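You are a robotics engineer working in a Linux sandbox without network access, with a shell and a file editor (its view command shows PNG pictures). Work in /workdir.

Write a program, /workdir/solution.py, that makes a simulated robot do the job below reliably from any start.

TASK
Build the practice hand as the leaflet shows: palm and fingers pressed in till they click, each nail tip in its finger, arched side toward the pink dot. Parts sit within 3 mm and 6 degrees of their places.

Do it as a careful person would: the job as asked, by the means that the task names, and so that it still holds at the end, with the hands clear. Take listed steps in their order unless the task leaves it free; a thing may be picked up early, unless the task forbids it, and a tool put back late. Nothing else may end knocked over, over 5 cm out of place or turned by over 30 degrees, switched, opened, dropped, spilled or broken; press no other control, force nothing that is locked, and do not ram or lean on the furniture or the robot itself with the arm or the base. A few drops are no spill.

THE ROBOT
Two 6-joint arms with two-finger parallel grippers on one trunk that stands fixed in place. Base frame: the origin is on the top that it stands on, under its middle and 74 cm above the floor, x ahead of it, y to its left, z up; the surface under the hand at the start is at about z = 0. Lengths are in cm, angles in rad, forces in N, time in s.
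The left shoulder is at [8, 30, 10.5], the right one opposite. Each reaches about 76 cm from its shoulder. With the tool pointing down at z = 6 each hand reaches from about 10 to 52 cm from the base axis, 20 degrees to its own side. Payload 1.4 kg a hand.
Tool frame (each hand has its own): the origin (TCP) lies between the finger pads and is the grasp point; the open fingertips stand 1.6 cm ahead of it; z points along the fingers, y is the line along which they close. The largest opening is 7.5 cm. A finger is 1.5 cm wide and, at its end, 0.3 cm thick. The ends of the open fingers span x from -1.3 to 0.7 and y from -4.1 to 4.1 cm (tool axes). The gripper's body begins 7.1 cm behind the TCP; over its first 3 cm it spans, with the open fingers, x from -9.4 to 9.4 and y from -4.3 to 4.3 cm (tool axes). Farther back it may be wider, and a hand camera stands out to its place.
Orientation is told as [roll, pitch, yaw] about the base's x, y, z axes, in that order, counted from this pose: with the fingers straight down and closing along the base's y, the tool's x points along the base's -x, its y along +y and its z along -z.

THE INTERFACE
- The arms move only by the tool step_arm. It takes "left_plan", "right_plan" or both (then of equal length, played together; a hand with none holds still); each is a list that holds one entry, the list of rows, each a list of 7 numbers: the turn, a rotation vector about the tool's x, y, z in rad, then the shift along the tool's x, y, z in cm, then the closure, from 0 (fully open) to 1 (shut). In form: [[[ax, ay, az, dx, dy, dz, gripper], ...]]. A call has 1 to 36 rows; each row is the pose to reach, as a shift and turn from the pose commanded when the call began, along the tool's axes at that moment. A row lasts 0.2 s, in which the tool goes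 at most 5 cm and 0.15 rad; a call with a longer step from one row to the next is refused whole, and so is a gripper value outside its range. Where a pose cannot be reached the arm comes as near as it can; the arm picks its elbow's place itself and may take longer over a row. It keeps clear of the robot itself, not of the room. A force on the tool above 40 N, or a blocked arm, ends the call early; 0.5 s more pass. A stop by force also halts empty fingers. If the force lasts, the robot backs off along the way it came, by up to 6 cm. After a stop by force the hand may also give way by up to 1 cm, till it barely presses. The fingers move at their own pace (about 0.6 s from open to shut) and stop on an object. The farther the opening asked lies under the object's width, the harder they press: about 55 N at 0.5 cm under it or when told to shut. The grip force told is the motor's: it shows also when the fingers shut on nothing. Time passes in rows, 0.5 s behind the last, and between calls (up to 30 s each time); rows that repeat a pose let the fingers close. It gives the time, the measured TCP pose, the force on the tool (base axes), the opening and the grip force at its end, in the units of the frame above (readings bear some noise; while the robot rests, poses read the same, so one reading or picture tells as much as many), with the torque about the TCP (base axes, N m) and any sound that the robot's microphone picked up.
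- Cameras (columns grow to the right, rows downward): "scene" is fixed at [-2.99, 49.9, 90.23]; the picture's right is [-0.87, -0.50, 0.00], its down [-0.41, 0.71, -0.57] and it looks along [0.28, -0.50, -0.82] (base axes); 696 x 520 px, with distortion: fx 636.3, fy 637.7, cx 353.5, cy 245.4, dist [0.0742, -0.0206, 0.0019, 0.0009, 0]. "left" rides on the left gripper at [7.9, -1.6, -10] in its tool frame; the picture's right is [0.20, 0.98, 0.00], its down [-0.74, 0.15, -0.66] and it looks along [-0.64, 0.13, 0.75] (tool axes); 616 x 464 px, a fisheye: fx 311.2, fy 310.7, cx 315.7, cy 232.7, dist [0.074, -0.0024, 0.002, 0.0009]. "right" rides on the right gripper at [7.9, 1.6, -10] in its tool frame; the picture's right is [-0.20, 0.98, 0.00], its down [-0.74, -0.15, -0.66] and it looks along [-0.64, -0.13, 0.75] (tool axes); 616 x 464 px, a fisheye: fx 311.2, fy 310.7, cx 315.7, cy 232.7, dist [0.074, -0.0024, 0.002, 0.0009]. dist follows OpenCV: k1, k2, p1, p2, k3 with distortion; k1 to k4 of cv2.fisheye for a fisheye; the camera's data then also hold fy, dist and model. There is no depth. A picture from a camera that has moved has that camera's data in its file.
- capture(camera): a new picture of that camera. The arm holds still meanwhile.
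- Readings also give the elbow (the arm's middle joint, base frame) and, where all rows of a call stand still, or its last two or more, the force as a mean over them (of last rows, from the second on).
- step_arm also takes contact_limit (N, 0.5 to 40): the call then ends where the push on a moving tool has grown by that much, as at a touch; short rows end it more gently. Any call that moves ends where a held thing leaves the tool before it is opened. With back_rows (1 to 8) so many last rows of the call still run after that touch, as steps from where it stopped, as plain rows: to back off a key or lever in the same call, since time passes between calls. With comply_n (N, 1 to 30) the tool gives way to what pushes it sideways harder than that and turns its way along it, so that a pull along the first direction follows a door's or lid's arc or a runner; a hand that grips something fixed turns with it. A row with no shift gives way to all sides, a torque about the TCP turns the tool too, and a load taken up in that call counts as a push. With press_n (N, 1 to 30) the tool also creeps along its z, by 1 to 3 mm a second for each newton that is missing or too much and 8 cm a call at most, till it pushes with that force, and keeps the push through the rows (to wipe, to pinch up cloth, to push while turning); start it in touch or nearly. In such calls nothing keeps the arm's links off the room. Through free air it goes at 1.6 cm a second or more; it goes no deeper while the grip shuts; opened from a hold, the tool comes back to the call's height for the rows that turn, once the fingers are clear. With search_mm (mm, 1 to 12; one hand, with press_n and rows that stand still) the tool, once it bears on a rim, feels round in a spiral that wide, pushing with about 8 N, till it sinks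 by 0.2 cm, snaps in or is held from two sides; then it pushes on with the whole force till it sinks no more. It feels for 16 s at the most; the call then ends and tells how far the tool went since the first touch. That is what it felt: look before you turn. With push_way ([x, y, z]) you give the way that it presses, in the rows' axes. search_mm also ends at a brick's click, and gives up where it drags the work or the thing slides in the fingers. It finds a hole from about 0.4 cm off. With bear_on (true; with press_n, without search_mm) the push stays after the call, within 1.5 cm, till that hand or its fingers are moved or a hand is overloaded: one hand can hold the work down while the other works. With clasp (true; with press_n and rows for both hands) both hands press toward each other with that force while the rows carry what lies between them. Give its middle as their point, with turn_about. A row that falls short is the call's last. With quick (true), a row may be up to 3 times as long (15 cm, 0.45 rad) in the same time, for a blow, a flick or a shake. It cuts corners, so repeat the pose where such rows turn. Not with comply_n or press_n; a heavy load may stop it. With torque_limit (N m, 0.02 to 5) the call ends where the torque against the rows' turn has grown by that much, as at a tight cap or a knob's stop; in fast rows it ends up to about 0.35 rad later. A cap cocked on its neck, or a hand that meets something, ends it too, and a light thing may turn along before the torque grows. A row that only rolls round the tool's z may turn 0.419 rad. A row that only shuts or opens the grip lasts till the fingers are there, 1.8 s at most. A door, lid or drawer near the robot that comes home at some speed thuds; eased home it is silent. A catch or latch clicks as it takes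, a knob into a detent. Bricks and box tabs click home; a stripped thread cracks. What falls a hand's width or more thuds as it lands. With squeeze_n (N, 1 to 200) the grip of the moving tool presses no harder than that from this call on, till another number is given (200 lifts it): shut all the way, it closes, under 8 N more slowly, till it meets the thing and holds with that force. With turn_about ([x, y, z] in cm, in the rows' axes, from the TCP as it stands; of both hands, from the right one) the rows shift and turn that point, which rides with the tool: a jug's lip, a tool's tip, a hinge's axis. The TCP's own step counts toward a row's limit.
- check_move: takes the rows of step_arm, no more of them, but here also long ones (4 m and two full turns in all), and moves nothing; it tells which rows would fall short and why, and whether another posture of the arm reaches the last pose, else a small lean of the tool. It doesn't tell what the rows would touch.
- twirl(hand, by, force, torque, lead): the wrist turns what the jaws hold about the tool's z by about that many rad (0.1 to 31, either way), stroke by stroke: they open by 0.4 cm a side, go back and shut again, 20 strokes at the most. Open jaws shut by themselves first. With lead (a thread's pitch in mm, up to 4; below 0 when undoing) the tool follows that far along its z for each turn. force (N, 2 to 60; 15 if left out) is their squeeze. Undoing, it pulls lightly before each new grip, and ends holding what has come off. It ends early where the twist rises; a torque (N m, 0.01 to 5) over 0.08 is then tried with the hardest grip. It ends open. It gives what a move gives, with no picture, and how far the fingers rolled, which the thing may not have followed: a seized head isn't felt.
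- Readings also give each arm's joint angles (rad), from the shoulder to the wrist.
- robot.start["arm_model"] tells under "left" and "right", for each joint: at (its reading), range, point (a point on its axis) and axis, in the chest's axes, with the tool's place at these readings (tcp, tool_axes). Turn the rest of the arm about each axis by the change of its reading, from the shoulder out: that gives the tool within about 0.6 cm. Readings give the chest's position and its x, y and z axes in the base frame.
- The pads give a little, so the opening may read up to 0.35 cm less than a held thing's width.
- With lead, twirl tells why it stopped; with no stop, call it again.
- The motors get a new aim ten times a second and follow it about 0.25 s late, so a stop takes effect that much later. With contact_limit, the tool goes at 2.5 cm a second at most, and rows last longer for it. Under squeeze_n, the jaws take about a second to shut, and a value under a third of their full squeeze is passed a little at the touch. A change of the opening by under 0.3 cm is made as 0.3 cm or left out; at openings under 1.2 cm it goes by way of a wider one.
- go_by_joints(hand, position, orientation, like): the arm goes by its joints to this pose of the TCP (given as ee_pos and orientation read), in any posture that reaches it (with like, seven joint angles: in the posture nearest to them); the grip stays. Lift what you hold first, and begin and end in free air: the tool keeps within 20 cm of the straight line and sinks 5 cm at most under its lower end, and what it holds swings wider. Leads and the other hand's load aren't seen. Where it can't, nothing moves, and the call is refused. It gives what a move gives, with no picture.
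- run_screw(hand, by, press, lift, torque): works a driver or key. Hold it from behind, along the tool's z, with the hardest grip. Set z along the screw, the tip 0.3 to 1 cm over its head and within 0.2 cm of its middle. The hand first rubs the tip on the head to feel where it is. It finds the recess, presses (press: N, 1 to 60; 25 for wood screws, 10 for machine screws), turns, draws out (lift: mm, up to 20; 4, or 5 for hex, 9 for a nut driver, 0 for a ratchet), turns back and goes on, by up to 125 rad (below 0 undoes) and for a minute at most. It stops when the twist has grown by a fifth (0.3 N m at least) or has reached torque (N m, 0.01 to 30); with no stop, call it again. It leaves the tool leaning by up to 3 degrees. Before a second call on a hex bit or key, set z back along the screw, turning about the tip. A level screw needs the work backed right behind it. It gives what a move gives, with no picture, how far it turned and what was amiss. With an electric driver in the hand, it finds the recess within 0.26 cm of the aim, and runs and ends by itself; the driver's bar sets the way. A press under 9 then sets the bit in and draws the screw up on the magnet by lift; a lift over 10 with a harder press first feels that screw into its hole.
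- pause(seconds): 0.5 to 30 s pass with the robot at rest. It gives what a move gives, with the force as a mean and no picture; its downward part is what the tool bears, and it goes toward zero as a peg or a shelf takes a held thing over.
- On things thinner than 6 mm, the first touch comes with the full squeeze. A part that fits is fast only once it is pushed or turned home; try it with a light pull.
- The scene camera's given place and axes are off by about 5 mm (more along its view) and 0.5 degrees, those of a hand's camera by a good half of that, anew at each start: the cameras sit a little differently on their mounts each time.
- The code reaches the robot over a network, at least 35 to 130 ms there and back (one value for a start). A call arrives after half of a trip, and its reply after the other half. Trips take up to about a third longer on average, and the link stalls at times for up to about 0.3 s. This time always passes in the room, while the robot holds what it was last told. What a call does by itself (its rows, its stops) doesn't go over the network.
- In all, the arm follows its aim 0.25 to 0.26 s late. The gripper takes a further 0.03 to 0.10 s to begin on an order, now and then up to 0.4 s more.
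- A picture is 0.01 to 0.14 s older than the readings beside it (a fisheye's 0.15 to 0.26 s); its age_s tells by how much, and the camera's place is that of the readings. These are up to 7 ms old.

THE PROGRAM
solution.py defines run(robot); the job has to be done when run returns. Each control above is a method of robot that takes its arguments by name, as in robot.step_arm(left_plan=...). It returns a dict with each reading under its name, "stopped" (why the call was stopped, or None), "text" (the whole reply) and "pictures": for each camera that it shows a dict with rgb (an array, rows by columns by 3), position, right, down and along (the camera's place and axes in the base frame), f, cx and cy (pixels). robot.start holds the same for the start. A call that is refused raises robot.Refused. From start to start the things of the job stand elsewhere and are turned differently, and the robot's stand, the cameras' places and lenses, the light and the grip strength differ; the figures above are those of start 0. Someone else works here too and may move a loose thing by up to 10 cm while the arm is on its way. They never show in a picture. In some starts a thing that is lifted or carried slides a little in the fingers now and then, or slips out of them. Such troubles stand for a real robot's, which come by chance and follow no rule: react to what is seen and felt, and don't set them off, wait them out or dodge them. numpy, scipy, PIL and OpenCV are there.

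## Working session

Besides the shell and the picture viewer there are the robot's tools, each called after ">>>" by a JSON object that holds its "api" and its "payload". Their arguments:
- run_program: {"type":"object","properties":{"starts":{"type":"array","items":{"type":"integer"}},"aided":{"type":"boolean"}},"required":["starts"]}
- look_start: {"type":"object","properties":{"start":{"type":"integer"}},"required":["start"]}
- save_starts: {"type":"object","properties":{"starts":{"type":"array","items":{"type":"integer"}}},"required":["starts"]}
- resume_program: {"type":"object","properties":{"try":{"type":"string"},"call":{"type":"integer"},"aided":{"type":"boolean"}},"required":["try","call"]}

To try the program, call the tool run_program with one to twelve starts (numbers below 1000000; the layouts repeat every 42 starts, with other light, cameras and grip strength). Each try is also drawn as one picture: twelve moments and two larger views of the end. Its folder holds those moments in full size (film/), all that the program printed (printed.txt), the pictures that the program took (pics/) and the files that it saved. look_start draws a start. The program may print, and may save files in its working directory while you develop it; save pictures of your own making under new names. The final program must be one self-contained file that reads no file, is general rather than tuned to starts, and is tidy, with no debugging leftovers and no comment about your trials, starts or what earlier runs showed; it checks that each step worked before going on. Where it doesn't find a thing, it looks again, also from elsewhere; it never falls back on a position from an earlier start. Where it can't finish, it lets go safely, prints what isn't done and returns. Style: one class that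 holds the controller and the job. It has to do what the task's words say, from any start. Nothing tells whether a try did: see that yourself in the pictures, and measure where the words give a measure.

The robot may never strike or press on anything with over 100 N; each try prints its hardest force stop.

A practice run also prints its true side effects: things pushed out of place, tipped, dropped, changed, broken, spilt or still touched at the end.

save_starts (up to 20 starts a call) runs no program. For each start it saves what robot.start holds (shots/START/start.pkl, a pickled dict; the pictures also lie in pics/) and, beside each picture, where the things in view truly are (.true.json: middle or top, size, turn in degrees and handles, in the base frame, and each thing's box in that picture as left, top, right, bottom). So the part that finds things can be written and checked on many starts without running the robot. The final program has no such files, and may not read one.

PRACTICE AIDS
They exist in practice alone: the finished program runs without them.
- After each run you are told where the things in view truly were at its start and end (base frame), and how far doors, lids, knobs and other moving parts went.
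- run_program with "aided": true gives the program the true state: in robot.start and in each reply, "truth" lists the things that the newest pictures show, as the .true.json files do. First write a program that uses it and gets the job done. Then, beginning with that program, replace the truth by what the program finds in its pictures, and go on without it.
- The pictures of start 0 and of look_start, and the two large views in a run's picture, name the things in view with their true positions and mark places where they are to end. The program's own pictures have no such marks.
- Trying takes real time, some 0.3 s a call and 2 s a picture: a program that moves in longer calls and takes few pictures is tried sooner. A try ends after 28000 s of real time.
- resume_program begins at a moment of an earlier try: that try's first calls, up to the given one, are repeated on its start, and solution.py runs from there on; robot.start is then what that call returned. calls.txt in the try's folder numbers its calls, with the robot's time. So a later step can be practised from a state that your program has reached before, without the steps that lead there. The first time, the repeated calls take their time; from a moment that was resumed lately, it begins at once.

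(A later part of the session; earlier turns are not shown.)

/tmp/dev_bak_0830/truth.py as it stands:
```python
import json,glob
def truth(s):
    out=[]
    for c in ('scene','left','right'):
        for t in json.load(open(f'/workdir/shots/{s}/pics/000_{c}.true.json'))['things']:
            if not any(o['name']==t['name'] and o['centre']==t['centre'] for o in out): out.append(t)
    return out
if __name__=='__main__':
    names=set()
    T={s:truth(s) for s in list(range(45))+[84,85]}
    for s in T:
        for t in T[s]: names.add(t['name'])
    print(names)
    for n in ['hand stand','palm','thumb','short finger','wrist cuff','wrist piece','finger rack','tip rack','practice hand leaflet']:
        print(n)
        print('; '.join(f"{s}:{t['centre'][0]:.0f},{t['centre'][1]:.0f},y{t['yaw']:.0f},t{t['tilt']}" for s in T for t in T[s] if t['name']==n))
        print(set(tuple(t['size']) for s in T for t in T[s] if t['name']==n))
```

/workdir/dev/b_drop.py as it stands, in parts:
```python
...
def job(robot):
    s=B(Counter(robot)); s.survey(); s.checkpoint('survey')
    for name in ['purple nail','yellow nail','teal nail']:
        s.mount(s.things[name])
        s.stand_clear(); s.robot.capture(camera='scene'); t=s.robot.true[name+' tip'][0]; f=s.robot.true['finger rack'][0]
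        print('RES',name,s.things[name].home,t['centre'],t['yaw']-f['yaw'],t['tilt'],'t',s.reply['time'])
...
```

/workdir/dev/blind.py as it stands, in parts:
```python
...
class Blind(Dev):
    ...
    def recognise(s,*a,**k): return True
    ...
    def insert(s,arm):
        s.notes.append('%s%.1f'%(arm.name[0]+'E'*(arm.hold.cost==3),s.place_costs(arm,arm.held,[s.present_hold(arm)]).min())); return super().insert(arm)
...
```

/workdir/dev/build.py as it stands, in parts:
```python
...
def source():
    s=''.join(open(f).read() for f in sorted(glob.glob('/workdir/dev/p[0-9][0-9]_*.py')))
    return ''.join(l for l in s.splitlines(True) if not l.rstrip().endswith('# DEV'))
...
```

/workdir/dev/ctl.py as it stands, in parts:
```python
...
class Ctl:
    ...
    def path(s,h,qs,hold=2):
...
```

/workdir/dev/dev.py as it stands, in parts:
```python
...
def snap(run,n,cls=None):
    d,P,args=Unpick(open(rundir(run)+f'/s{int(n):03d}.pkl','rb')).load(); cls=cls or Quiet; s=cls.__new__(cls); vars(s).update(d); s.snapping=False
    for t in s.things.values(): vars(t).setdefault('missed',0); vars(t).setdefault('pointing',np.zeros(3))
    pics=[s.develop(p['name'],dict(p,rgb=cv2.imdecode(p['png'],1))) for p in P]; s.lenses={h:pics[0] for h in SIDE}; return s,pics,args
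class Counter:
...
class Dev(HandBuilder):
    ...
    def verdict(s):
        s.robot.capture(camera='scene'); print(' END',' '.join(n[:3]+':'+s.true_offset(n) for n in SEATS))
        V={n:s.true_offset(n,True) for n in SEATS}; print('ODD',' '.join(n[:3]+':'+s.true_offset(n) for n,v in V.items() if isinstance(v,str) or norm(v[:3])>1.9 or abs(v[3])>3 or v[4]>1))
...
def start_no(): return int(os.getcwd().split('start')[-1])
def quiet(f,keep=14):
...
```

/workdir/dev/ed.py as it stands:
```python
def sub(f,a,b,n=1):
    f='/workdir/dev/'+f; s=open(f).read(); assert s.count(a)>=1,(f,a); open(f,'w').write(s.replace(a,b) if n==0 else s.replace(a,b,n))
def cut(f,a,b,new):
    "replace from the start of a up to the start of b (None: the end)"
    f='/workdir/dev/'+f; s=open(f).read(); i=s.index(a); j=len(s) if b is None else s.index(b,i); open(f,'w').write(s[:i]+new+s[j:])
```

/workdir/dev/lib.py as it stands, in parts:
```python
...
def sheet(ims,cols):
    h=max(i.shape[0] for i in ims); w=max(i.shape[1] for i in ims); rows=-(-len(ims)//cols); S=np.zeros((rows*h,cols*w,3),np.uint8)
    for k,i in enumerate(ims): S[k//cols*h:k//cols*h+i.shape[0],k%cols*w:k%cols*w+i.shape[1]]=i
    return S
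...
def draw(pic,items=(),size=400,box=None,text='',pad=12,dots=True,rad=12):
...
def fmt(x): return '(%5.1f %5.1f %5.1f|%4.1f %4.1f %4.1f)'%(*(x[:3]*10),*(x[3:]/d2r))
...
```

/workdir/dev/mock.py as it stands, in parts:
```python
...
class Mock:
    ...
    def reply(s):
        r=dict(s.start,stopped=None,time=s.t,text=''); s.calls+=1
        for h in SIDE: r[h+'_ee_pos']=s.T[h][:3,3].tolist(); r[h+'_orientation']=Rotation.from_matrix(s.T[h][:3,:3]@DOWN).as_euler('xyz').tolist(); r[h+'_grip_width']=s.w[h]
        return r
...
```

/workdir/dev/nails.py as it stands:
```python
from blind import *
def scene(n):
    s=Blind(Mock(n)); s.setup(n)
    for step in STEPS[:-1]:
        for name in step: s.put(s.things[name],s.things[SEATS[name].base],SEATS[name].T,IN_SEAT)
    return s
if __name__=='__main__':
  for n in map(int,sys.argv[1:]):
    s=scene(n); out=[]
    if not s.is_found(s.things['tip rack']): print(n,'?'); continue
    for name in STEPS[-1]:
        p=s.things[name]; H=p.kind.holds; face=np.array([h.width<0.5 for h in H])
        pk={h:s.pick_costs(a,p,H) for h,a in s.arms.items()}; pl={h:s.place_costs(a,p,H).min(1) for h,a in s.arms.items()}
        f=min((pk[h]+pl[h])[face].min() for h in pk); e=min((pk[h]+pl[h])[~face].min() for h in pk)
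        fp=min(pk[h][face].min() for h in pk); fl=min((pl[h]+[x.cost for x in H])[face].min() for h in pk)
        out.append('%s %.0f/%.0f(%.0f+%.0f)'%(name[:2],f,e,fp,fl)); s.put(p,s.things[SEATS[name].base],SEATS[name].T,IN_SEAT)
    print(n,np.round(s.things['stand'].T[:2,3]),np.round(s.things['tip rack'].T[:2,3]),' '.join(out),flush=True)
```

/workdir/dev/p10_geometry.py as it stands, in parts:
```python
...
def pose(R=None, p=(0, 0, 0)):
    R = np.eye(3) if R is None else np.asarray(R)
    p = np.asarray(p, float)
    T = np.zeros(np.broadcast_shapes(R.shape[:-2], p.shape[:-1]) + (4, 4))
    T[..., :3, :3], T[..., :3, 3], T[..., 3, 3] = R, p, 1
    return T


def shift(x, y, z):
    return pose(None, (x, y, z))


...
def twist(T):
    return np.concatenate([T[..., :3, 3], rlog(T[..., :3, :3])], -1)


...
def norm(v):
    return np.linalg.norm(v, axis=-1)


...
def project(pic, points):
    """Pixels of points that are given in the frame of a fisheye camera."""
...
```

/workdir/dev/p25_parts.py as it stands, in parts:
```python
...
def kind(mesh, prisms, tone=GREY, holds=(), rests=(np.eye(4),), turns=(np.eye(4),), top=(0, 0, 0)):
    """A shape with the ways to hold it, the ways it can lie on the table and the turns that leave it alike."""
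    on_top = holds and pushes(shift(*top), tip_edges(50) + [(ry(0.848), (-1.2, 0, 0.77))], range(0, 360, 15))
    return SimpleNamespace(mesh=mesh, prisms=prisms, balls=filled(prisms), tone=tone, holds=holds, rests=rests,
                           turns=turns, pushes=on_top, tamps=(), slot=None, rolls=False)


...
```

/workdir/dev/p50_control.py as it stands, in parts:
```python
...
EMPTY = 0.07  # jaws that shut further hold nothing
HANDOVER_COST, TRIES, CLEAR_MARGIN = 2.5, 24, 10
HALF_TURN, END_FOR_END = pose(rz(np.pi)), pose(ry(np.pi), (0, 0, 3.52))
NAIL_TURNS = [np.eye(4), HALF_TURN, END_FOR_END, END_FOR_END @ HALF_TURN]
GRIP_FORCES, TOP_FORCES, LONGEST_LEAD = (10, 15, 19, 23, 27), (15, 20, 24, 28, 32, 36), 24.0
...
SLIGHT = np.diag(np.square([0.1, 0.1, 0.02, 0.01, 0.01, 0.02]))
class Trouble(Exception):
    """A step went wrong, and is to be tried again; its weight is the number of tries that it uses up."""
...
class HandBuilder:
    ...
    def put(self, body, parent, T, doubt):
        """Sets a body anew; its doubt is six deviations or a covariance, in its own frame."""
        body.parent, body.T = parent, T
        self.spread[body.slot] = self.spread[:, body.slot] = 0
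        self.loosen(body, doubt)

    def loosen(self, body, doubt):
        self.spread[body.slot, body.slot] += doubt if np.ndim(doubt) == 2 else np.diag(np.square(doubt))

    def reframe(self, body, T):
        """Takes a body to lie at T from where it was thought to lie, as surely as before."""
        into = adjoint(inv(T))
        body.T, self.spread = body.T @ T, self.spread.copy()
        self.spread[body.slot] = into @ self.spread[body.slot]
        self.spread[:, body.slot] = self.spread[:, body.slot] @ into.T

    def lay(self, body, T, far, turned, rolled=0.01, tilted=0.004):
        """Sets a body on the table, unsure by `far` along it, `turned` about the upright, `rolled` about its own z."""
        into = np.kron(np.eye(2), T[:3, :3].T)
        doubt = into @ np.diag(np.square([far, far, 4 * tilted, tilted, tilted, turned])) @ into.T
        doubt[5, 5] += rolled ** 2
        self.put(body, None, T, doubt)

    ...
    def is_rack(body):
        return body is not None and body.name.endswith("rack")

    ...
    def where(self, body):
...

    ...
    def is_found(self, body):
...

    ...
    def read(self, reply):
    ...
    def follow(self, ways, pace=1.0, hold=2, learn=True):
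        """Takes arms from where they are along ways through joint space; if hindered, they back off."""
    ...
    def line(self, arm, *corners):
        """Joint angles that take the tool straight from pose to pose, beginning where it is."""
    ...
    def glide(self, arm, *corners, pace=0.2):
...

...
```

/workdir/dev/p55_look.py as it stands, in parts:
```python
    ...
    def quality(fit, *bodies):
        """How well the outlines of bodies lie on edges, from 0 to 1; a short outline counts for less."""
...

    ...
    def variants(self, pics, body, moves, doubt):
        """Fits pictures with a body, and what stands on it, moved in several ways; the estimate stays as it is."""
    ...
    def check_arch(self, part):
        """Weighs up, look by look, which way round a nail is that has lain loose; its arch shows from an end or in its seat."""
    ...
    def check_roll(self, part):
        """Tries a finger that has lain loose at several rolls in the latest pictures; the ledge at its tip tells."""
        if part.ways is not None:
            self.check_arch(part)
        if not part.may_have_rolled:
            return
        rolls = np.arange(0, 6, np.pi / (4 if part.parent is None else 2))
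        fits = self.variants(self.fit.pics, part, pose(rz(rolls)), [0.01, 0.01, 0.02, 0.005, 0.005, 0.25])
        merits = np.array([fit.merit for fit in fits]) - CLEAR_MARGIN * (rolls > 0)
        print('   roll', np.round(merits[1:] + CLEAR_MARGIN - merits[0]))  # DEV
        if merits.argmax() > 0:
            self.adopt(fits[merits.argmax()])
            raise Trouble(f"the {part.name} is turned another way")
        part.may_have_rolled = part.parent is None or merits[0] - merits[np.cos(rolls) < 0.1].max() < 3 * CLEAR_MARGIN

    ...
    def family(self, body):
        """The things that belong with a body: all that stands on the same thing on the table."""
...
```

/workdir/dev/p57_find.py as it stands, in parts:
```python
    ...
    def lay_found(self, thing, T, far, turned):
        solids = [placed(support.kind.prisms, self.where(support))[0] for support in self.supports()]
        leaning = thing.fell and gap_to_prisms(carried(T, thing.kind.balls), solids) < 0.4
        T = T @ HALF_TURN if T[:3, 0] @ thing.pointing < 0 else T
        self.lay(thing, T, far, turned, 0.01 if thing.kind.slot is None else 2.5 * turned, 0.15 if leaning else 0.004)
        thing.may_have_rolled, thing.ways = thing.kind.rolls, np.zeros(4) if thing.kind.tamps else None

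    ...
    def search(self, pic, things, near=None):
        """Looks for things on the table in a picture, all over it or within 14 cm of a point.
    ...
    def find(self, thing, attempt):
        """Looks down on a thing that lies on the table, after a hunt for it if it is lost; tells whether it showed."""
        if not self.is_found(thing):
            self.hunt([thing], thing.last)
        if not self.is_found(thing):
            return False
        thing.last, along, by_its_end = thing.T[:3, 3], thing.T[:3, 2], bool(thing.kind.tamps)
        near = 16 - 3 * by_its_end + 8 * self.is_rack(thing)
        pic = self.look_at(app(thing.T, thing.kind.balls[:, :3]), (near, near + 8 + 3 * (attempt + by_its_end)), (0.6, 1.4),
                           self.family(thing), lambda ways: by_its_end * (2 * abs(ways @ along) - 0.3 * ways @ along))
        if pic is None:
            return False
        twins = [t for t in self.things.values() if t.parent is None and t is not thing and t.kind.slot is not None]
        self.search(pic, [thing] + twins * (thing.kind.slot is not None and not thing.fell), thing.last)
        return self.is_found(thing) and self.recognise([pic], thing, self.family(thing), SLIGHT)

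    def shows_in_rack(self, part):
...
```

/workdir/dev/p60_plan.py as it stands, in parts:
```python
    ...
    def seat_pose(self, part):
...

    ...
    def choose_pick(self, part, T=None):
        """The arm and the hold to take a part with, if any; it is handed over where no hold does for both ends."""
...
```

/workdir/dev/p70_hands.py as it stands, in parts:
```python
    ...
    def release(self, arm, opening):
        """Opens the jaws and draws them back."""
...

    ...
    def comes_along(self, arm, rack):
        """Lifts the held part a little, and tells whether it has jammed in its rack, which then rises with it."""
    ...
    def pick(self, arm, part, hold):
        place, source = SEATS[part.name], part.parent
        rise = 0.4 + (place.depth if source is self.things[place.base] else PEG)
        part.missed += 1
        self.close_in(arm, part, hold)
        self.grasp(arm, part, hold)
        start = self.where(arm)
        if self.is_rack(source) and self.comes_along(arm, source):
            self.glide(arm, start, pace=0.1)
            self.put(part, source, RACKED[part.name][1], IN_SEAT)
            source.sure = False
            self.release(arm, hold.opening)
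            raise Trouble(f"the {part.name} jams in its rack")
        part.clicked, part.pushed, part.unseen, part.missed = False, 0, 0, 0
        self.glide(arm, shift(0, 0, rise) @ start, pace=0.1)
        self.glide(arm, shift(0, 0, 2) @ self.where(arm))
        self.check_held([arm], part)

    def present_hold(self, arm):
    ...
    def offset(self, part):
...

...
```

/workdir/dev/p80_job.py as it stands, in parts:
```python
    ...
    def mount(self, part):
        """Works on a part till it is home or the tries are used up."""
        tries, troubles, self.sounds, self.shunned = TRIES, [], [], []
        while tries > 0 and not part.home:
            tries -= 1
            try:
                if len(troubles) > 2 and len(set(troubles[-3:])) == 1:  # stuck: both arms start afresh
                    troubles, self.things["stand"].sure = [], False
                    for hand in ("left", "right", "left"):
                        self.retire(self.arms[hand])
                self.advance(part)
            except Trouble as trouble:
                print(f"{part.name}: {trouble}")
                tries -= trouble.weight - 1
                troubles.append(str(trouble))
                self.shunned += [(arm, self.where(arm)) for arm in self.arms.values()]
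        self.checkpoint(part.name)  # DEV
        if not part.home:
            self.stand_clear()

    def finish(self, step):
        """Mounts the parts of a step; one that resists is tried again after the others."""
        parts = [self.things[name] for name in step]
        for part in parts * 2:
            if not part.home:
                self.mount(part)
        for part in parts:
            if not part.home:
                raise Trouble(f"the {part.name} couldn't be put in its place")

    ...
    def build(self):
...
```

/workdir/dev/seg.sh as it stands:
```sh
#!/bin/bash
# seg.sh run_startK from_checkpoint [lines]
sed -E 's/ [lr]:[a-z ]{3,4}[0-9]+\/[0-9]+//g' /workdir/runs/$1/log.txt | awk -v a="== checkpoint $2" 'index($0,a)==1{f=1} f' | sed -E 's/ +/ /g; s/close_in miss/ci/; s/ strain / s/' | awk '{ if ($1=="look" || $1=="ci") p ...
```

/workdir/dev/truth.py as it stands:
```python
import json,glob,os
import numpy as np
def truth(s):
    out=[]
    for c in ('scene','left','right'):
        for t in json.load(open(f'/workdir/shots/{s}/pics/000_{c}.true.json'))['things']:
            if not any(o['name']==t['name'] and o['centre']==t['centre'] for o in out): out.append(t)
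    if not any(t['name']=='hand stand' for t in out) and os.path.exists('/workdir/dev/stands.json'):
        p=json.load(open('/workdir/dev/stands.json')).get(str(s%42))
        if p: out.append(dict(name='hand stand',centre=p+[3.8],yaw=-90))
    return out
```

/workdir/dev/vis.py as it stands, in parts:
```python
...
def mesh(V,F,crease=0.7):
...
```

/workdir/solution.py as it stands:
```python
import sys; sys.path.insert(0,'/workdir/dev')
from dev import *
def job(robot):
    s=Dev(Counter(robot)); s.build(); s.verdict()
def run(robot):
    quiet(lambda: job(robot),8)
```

```bash
cd /workdir/dev; python - <<'E'
import glob,re
import numpy as np
n=0
for f in sorted(glob.glob('/workdir/runs/0[345]*_start*/log.txt')):
    t=open(f).read(); P=re.findall(r'TRUE (\w+ ?\w*) \S+ stand \[(\S+), (\S+)\] (\S+)',t)
    if len(P)<3: continue
    n+=1; A=np.array([p[1:] for p in P],float); d=np.linalg.norm(np.diff(A[:,:2],axis=0),axis=1)
    if d.max()>0.5 or abs(A[0,:2]-np.round(A[0,:2])).max()>0.11 or A[0,2]!=-90: print(f.split('/')[-2],A[0],[(P[i+1][0],A[i+1]) for i in np.flatnonzero(d>0.5)])
print(n)
E
cat > t_nail.py <<'E'
from dev import *
ims=[]
for n in (178,181,184,192):
    s,pics,args=snap('050_start244',n); p=s.things['red nail']; T0=p.T.copy()
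    ok=s.recognise(pics,p,[p],SLIGHT); print(n,ok,'%.2f'%s.last[0],s.last[1],fmt(twist(inv(T0)@p.T)),np.round(p.T[:3,1],2),np.round(p.T[:3,3],2))
    def show(fit):
        c=project(pics[0],app(inv(s.where(s.cameras[pics[0]['name']]))@p.T,p.kind.mesh.corners)); m=(c.max(0)+c.min(0))/2
        ims.append(draw(pics[0],fit.items,300,np.r_[m-50,m+50],str(n),rad=10))
    show(s.last[2])
    mv=[shift(0,0,0)@t@pose(rz(r)) for t in NAIL_TURNS for r in (-.8,-.4,0,.4,.8)]
    F=s.variants(pics,p,mv,[.2,.2,.2,.1,.1,.2]); print(np.round([s.quality(f,p) for f in F],2).reshape(4,5))
    show(max(F,key=lambda f:s.quality(f,p)))
cv2.imwrite('/workdir/out/a.png',sheet(ims,4))
E
python t_nail.py
```

```text
037_start89 [ 29.    0.7 -45. ] []
046_start215 [ 29.    0.7 -45. ] []
050_start244 [ 36.  15. -90.] [('red nail', array([  20.6,   29.7, -104. ]))]
050_start248 [ 26.   0. -90.] [('yellow nail', array([ 20.4,  -1.6, -54. ]))]
87
178 True 0.60 8a (  3.2  -0.2   2.0| 0.4  3.6 -3.3) [-0.03 -0.05  1.  ] [48.22 15.82  0.14]
[[0.58 0.63 0.62 0.61 0.62]
 [0.41 0.66 0.66 0.65 0.52]
 [0.45 0.52 0.47 0.39 0.57]
 [0.51 0.52 0.59 0.58 0.37]]
181 True 0.67 8a (  1.8  -0.1   2.2| 0.3  2.2 -2.3) [-0.02 -0.04  1.  ] [47.96 15.86  0.15]
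[[0.74 0.73 0.73 0.72 0.64]
 [0.72 0.72 0.72 0.7  0.63]
 [0.49 0.48 0.5  0.54 0.51]
 [0.53 0.52 0.52 0.58 0.56]]
184 False 0.43 8 (  0.0   0.0   0.0| 0.0  0.0  0.0) [-0. -0.  1.] [48.25 15.97  0.16]
[[0.56 0.4  0.55 0.45 0.04]
 [0.69 0.66 0.67 0.57 0.43]
 [0.04 0.48 0.46 0.26 0.57]
 [0.47 0.59 0.58 0.57 0.5 ]]
192 True 0.44 8a ( -3.0   0.0   0.8|-0.0  3.6  0.1) [-0. -0. -1.] [48.43 16.09  0.16]
[[0.67 0.65 0.65 0.66 0.55]
 [0.08 0.63 0.62 0.62 0.51]
 [0.45 0.55 0.58 0.57 0.57]
 [0.35 0.51 0.48 0.49 0.07]]
```

View /workdir/out/a.png

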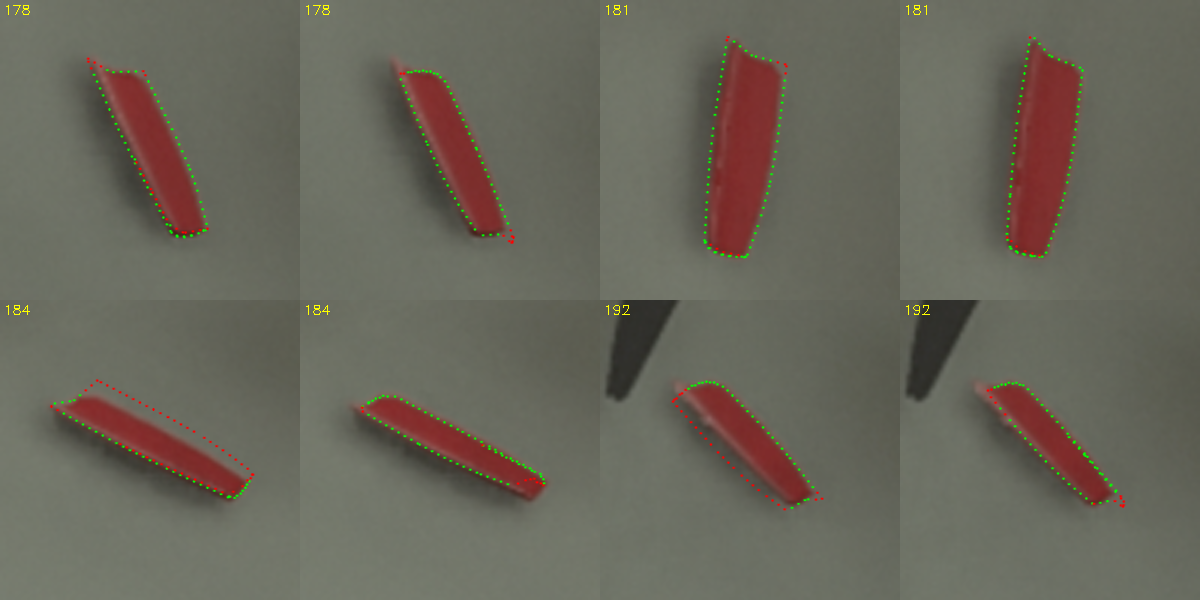

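```bash
cd /workdir/dev; cat > e.py <<'E'
from ed import *
sub('p57_find.py','''        self.lay(thing, T, far, turned, 0.01 if thing.kind.slot is None else 2.5 * turned, 0.15 if leaning else 0.004)
''','''        rolled = 0.2 if thing.kind.tamps else 0.01 if thing.kind.slot is None else 2.5 * turned
        self.lay(thing, T, far, turned, rolled, 0.15 if leaning else 0.004)
''')
sub('p57_find.py','''        thing.last, along, by_its_end = thing.T[:3, 3], thing.T[:3, 2], bool(thing.kind.tamps)
''','''        known, by_its_end = thing.T, bool(thing.kind.tamps)
        thing.last, along = known[:3, 3], known[:3, 2]
''')
sub('p57_find.py','''        twins = [t for t in self.things.values() if t.parent is None and t is not thing and t.kind.slot is not None]
        self.search(pic, [thing] + twins * (thing.kind.slot is not None and not thing.fell), thing.last)
        return self.is_found(thing) and self.recognise([pic], thing, self.family(thing), SLIGHT)
''','''        if thing.name == "stand" and self.recognise([pic], thing, self.family(thing), SLIGHT):
            return True
        twins = [t for t in self.things.values() if t.parent is None and t is not thing and t.kind.slot is not None]
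        self.search(pic, [thing] + twins * (thing.kind.slot is not None and not thing.fell), thing.last)
        if self.is_found(thing):
            return self.recognise([pic], thing, self.family(thing), SLIGHT)
        if thing.name == "stand" or by_its_end:  # the stand stays an obstacle, and a nail may just show badly
            self.lay_found(thing, known, 0.4, 0.05)
        if by_its_end and not self.recognise([pic], thing, [thing], SLIGHT):
            thing.T = None
        return by_its_end and self.is_found(thing)
''')
sub('p70_hands.py','''        if self.is_rack(source) and self.comes_along(arm, source):
            self.glide(arm, start, pace=0.1)
            self.put(part, source, RACKED[part.name][1], IN_SEAT)
            source.sure = False
            self.release(arm, hold.opening)
            raise Trouble(f"the {part.name} jams in its rack")
''','''        try:
            if self.is_rack(source) and self.comes_along(arm, source):
                raise Trouble(f"the {part.name} jams in its rack")
        except Trouble:
            if arm.held is part:
                self.follow({arm.name: self.line(arm, start)}, 0.1, learn=False)
                self.put(part, source, RACKED[part.name][1], IN_SEAT)
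                source.sure = False
                self.release(arm, hold.opening)
            raise
''')
sub('p80_job.py','''        while tries > 0 and not part.home:
''','''        while tries > 0 and not part.home and self.reply["time"] < LONGEST_JOB:
''')
sub('p80_job.py','''        """Mounts the parts of a step; one that resists is tried again after the others."""
        parts = [self.things[name] for name in step]
        for part in parts * 2:
''','''        """Mounts the parts of a step; one that is hard to get at, or resists, comes after the others."""
        parts = [self.things[name] for name in step]
        parts.sort(key=lambda part: self.is_rack(part.parent) and self.is_found(part) and self.choose_pick(part).cost > 9)
        for part in parts * 2:
''')
sub('p50_control.py','''HANDOVER_COST, TRIES, CLEAR_MARGIN = 2.5, 24, 10
''','''HANDOVER_COST, TRIES, CLEAR_MARGIN = 2.5, 24, 10
LONGEST_JOB = 6000  # s, after which the job is given up
''')
E
python e.py; cat b_enter.py; cat > n38.py <<'E'
from nails import *
s=scene(38)
for n in STEPS[-1]: print(n,round(s.choose_pick(s.things[n]).cost,1))
for n in STEPS[-1]:
    if 'purple' not in n: s.put(s.things[n],s.things[SEATS[n].base],SEATS[n].T,IN_SEAT)
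c=s.choose_pick(s.things['purple nail']); print(c.cost,c.arm.name,c.hold.width,c.hold.T[:3,2])
E
python n38.py; python - <<'E'
from dev import *
for n in (178,181,184,192):
    s,pics,args=snap('050_start244',n); p=s.things['red nail']
    s.search(pics[0],[p],args[1]); print(n,[(round(f[0],2),round(f[1],2)) for f in sorted(s.finds,key=lambda f:-f[0])[:4]],p.T is not None and np.round(p.T[:3,1],2))
s,pics,args=snap('050_start244',285); st=s.things['stand']; print(s.recognise(pics,st,s.family(st),SLIGHT),s.last[:2])
E
```

```text
import sys; sys.path.insert(0,'/workdir/dev')
from dev import *
class Done(Exception): pass
class B(Dev):
    inject=None; benched=()
    def peck(s,arm,tools,run):
        if s.inject is not None:
            part=arm.held; F=tools@part.T
            if (inv(s.seat_pose(part))@F[1])[2,3]<SLOT_DEPTH-0.2:
                if s.struck: raise Done()
                s.struck=True; tools=F@s.inject@inv(part.T)
        return Dev.peck(s,arm,tools,run)
    def wriggle(s,arm,part):
        if s.inject is not None: raise Done()
        Dev.wriggle(s,arm,part)
    def enter(s,arm,part,eyes):
        place=SEATS[part.name]; r=np.random.default_rng(start_no()+len(part.name)*1000)
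        if 'nail' in part.name and part.name not in s.benched:
          s.benched+=(part.name,); s.snapping=False
          try:
            for k in range(8):
                tilt=(k+k//2)%2; place.tilt=0.05*tilt
                if k%2==0: dy,dr=r.uniform(-0.12,0.2),r.uniform(-0.03,0.03)
                s.inject,s.struck=pose(rx(dr),(0,dy,0)),False
                try: Dev.enter(s,arm,part,eyes); ok=True
                except Done: ok=False
                s.inject=None
                print('RES',part.name.split()[0],'%.2f'%arm.hold.width,'tilt',tilt,'dy %.1f dr %.1f'%(dy*10,dr/d2r),ok,fmt(s.offset(part)-SLOT_DEPTH*np.eye(6)[2]))
                s.glide(arm,shift(0,0,SLOT_DEPTH+0.6-s.offset(part)[2])@s.where(arm),pace=0.1)
                s.glide(arm,s.seat_pose(part)@shift(0,-0.5,SLOT_DEPTH+1.5)@inv(part.T))
          finally: s.inject=None; place.tilt=0.05; s.snapping=True
        Dev.enter(s,arm,part,eyes)
    def mount(s,part):
        if 'nail' in part.name and (len(part.name)+start_no())%2:
            for h in part.kind.holds: h.cost+=3.5*(h.width<0.5 and h.point[2]>2)*(part.name not in s.benched)
        Dev.mount(s,part)
def job(robot):
    s=B(Counter(robot)); s.build(); s.verdict()
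def run(robot): quiet(lambda: job(robot),6)
red nail 1.0
purple nail 14.6
yellow nail 1.2
teal nail 1.1
blue nail 1.1
1.3369047644962637 left 0.32 [ 0.707  0.    -0.707]
178 [(np.float64(1.67), np.float64(0.63)), (np.float64(1.66), np.float64(0.63)), (np.float64(1.58), np.float64(0.6)), (np.float64(1.49), np.float64(0.54))] [ 0.11  0.27 -0.96]
181 [(np.float64(2.01), np.float64(0.72)), (np.float64(2.01), np.float64(0.72)), (np.float64(2.01), np.float64(0.72)), (np.float64(2.0), np.float64(0.72))] [-0.09 -0.18  0.98]
184 [(np.float64(1.73), np.float64(0.66)), (np.float64(1.73), np.float64(0.66)), (np.float64(1.52), np.float64(0.57)), (np.float64(1.52), np.float64(0.57))] [ 0.15  0.35 -0.93]
192 [(np.float64(1.7), np.float64(0.65)), (np.float64(1.69), np.float64(0.65)), (np.float64(1.6), np.float64(0.62)), (np.float64(1.6), np.float64(0.62))] [ 0.11  0.27 -0.96]
True (np.float64(0.7440964660538739), '0')
```

```bash
cd /workdir/dev; cat > e.py <<'E'
from ed import *
sub('p55_look.py','''        if part.ways is not None:
            self.check_arch(part)
''','''        if part.ways is not None and part.parent is None:  # a nail may rock on its arch, and is taken as if level
            self.reframe(part, pose(rz(-np.arctan(part.T[2, 0] / part.T[2, 1]))))
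            self.loosen(part, 0.2 * np.eye(6)[5])
        if part.ways is not None:
            self.check_arch(part)
''')
E
python e.py; grep -h "^RES" ../runs/049_*/log.txt | awk '$3=="1.00" && $5==0' | awk '{ok[$10]++} $10=="False"{print} END{for(k in ok)print k,ok[k]}' | cut -c1-120 | head -40; for r in 047_start226; do W=210 ./seg.sh $r "short finger" 16 | tail -12; done
```

```text
RES red 1.00 tilt 0 dy -0.7 dr 0.5 False ( -1.2  -1.2  -0.1|-7.5  0.9 -0.9)
RES red 1.00 tilt 0 dy -0.1 dr -1.5 False (  0.7   0.5  -1.8|-1.8 -0.4 -0.2)
RES red 1.00 tilt 0 dy 0.3 dr -0.2 False (  0.1  -1.1  -0.1|-7.2 -0.1 -1.5)
RES red 1.00 tilt 0 dy 1.2 dr -1.1 False ( -0.9  -1.8   0.3|-9.0  0.8 -0.3)
RES red 1.00 tilt 0 dy 0.7 dr 1.1 False (  0.4   0.1  -2.7|-1.3  0.3 -0.5)
RES red 1.00 tilt 0 dy -0.8 dr -0.3 False (  0.6  -0.8   0.1|-5.5 -0.6 -1.2)
RES red 1.00 tilt 0 dy -1.0 dr -0.3 False ( -0.8  -0.0  -2.3| 0.0 -0.4 -0.2)
RES red 1.00 tilt 0 dy 1.1 dr 0.4 False (  0.9   0.5  -1.8|-0.6 -0.6 -1.7)
RES red 1.00 tilt 0 dy -0.1 dr 1.0 False ( -0.7  -1.0  -0.1|-6.1  1.2 -0.8)
RES red 1.00 tilt 0 dy 1.5 dr 1.4 False (  0.0   0.1  -0.2|-1.5 -0.0 -0.6)
RES red 1.00 tilt 0 dy 0.4 dr 0.2 False (  0.1   0.2  -1.5|-0.6 -0.5 -0.7)
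RES yellow 1.00 tilt 0 dy 1.4 dr -0.8 False (  1.4  -1.9   0.4|-9.7 -0.7  0.5)
RES yellow 1.00 tilt 0 dy 0.7 dr -1.0 False (  0.8  -1.8   0.2|-9.0 -0.6  0.4)
True 24
False 13
 look 115 tip ra q0.84 try0 s3; ci 2.2 [ 1.676 -0.317 0.269]; ci 0 [-0.177 0.718 0.264]; grasp width 1.01 1.0
 look 116 tip ra q0.84 try0 s2; look 117 tip ra q0.84 tryj0.00 s1; look 118 tip ra q0.60 tryj0.63 s59; jam [466. 284.]
 look 119 red na q0.75 try0 s4;held 1.4 False
 look 120 red na q0.76 try0 s20; look 121 red na q0.74 try0 s15; peck 0 miss ( 0.4 -0.8 -1.6|-0.3 -0.1 -0.0) off ( 0.5 -3.0 2.8|-0.3 0.0 0.1)
 look 122 red na q0.69 try0 s24; peck 1 miss ( 0.4 2.2 6.3| 1.1 -0.4 -0.0) off ( -0.1 0.2 -0.5|-1.3 0.7 0.9)
 look 123 red na q0.75 try1 s17; peck 2 miss ( -1.5 1.6 5.6| 1.1 -0.2 0.1) off ( -1.7 -0.8 -0.1|-5.8 1.6 -0.9)
 look 124 red na q0.77 try1 s12; peck 3 miss ( -0.4 1.8 5.7| 1.0 -0.1 0.2) off ( -0.6 -2.6 -0.1|-10.8 1.1 1.6)
 look 125 red na q0.73 try0 s16; peck 4 miss ( 0.8 1.1 5.6| 1.1 -0.3 0.2) off ( -0.1 0.2 -0.6|-0.1 1.1 0.8)
 wriggle 1 ( -0.3 1.6 -1.0|-0.4 0.9 3.5)
 wriggle -1 ( 0.9 1.7 -1.6| 0.3 1.0 -1.5)
 wriggle 2 ( -0.6 1.5 -1.5|-0.1 1.1 6.1)
 wriggle -2 ( 1.1 1.2 -2.0|-0.1 1.0 -4.4)
```

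```bash
cd /workdir/dev; cat > b_enter.py <<'E'
import sys; sys.path.insert(0,'/workdir/dev')
from dev import *
class Done(Exception): pass
VAR={'A':(0,0,0),'B':(.3,0,0),'C':(.3,-.12,.23),'D':(.15,.03,.38)}
class B(Dev):
    inject=None; benched=()
    def peck(s,arm,tools,run):
        if s.inject is not None:
            part=arm.held; F=tools@part.T
            if (inv(s.seat_pose(part))@F[1])[2,3]<SLOT_DEPTH-0.2:
                if s.struck: raise Done()
                up,y0,y1=s.var
                s.struck=True; tools=F@np.array([shift(0,y0,up),shift(0,y1,0)])@s.inject@inv(part.T)
        return Dev.peck(s,arm,tools,run)
    def wriggle(s,arm,part):
        if s.inject is not None: raise Done()
        Dev.wriggle(s,arm,part)
    def enter(s,arm,part,eyes):
        r=np.random.default_rng(start_no()+len(part.name)*1000)
        if 'nail' in part.name and part.name not in s.benched and arm.hold.width>0.5 and start_no()!=248:
          s.benched+=(part.name,); s.snapping=False
          try:
            for k in range(12):
                if k%4==0: dy,order=r.uniform(-0.06,0.06),r.permutation(list(VAR))
                v=order[k%4]; s.var=VAR[v]
                s.inject,s.struck=shift(0,dy,0),False
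                try: Dev.enter(s,arm,part,eyes); ok=True
                except Done: ok=False
                except Trouble as e: print('RES',part.name.split()[0],v,'dy %.1f'%(dy*10),'TROUBLE',e); raise
                s.inject=None
                print('RES',part.name.split()[0],v,'dy %.1f'%(dy*10),ok,fmt(s.offset(part)-SLOT_DEPTH*np.eye(6)[2]),np.round(inv(part.T)[:3,2],2))
                s.glide(arm,shift(0,0,SLOT_DEPTH+0.6-s.offset(part)[2])@s.where(arm),pace=0.1)
                s.glide(arm,s.seat_pose(part)@shift(0,-0.5,SLOT_DEPTH+1.5)@inv(part.T))
          finally: s.inject=None; s.snapping=True
        Dev.enter(s,arm,part,eyes)
    def mount(s,part):
        if 'nail' in part.name and start_no()!=248 and not hasattr(part,'priced'):
            part.priced=True
            for h in part.kind.holds: h.cost+=2.9*(h.width<0.5 and h.point[2]>2) if s.reply['time']<3000 else 0
        Dev.mount(s,part)
    def advance(s,part):
        if s.reply['time']>4300: raise Trouble('out of bench time',30)
        Dev.advance(s,part)
def job(robot):
    s=B(Counter(robot)); s.build(); s.verdict()
def run(robot): quiet(lambda: job(robot),6)
E
cat lib.py | head -20; cp b_enter.py ../solution.py; du -sh ../runs; for d in ../runs/0[0-3]*_start* ../runs/04[0-6]_start*; do rm -rf $d/pics; done; du -sh ../runs
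```

```text
import os; os.environ["OMP_NUM_THREADS"]=os.environ["OPENBLAS_NUM_THREADS"]="1"
# dev: everything of the final program plus helpers
import glob,pickle,time,sys,os
import linecache
_src=''.join(open(f).read() for f in sorted(glob.glob('/workdir/dev/p[0-9][0-9]_*.py')))
linecache.cache['all']=(len(_src),None,_src.splitlines(True),'all'); exec(compile(_src,'all','exec'))
np.set_printoptions(precision=3,suppress=True,linewidth=200)
NS=SimpleNamespace; d2r=np.pi/180
def rundir(run): return sorted(glob.glob(f"/workdir/runs/{run}*"),key=len)[0]
def load(run,i): return pickle.load(open(rundir(run)+f'/p{i:03d}.pkl','rb'))
def sheet(ims,cols):
    h=max(i.shape[0] for i in ims); w=max(i.shape[1] for i in ims); rows=-(-len(ims)//cols); S=np.zeros((rows*h,cols*w,3),np.uint8)
    for k,i in enumerate(ims): S[k//cols*h:k//cols*h+i.shape[0],k%cols*w:k%cols*w+i.shape[1]]=i
    return S
def show(ims,cols,name='a'): cv2.imwrite(f'/workdir/out/{name}.png',sheet(ims,cols))
def draw(pic,items=(),size=400,box=None,text='',pad=12,dots=True,rad=12):
    im=(255*(pic['rgb'][:,:,::-1]/255.)**0.75).astype(np.uint8); P=[]
    for it in items:
        if it.pic is not pic and it.pic['rgb'] is not pic['rgb']: continue
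        if hasattr(it,'points') and len(it.points.point): P.append((project(pic,app(it.T,it.points.local)),misfit(it,0.8)[1]))
32G	../runs
27G	../runs
```

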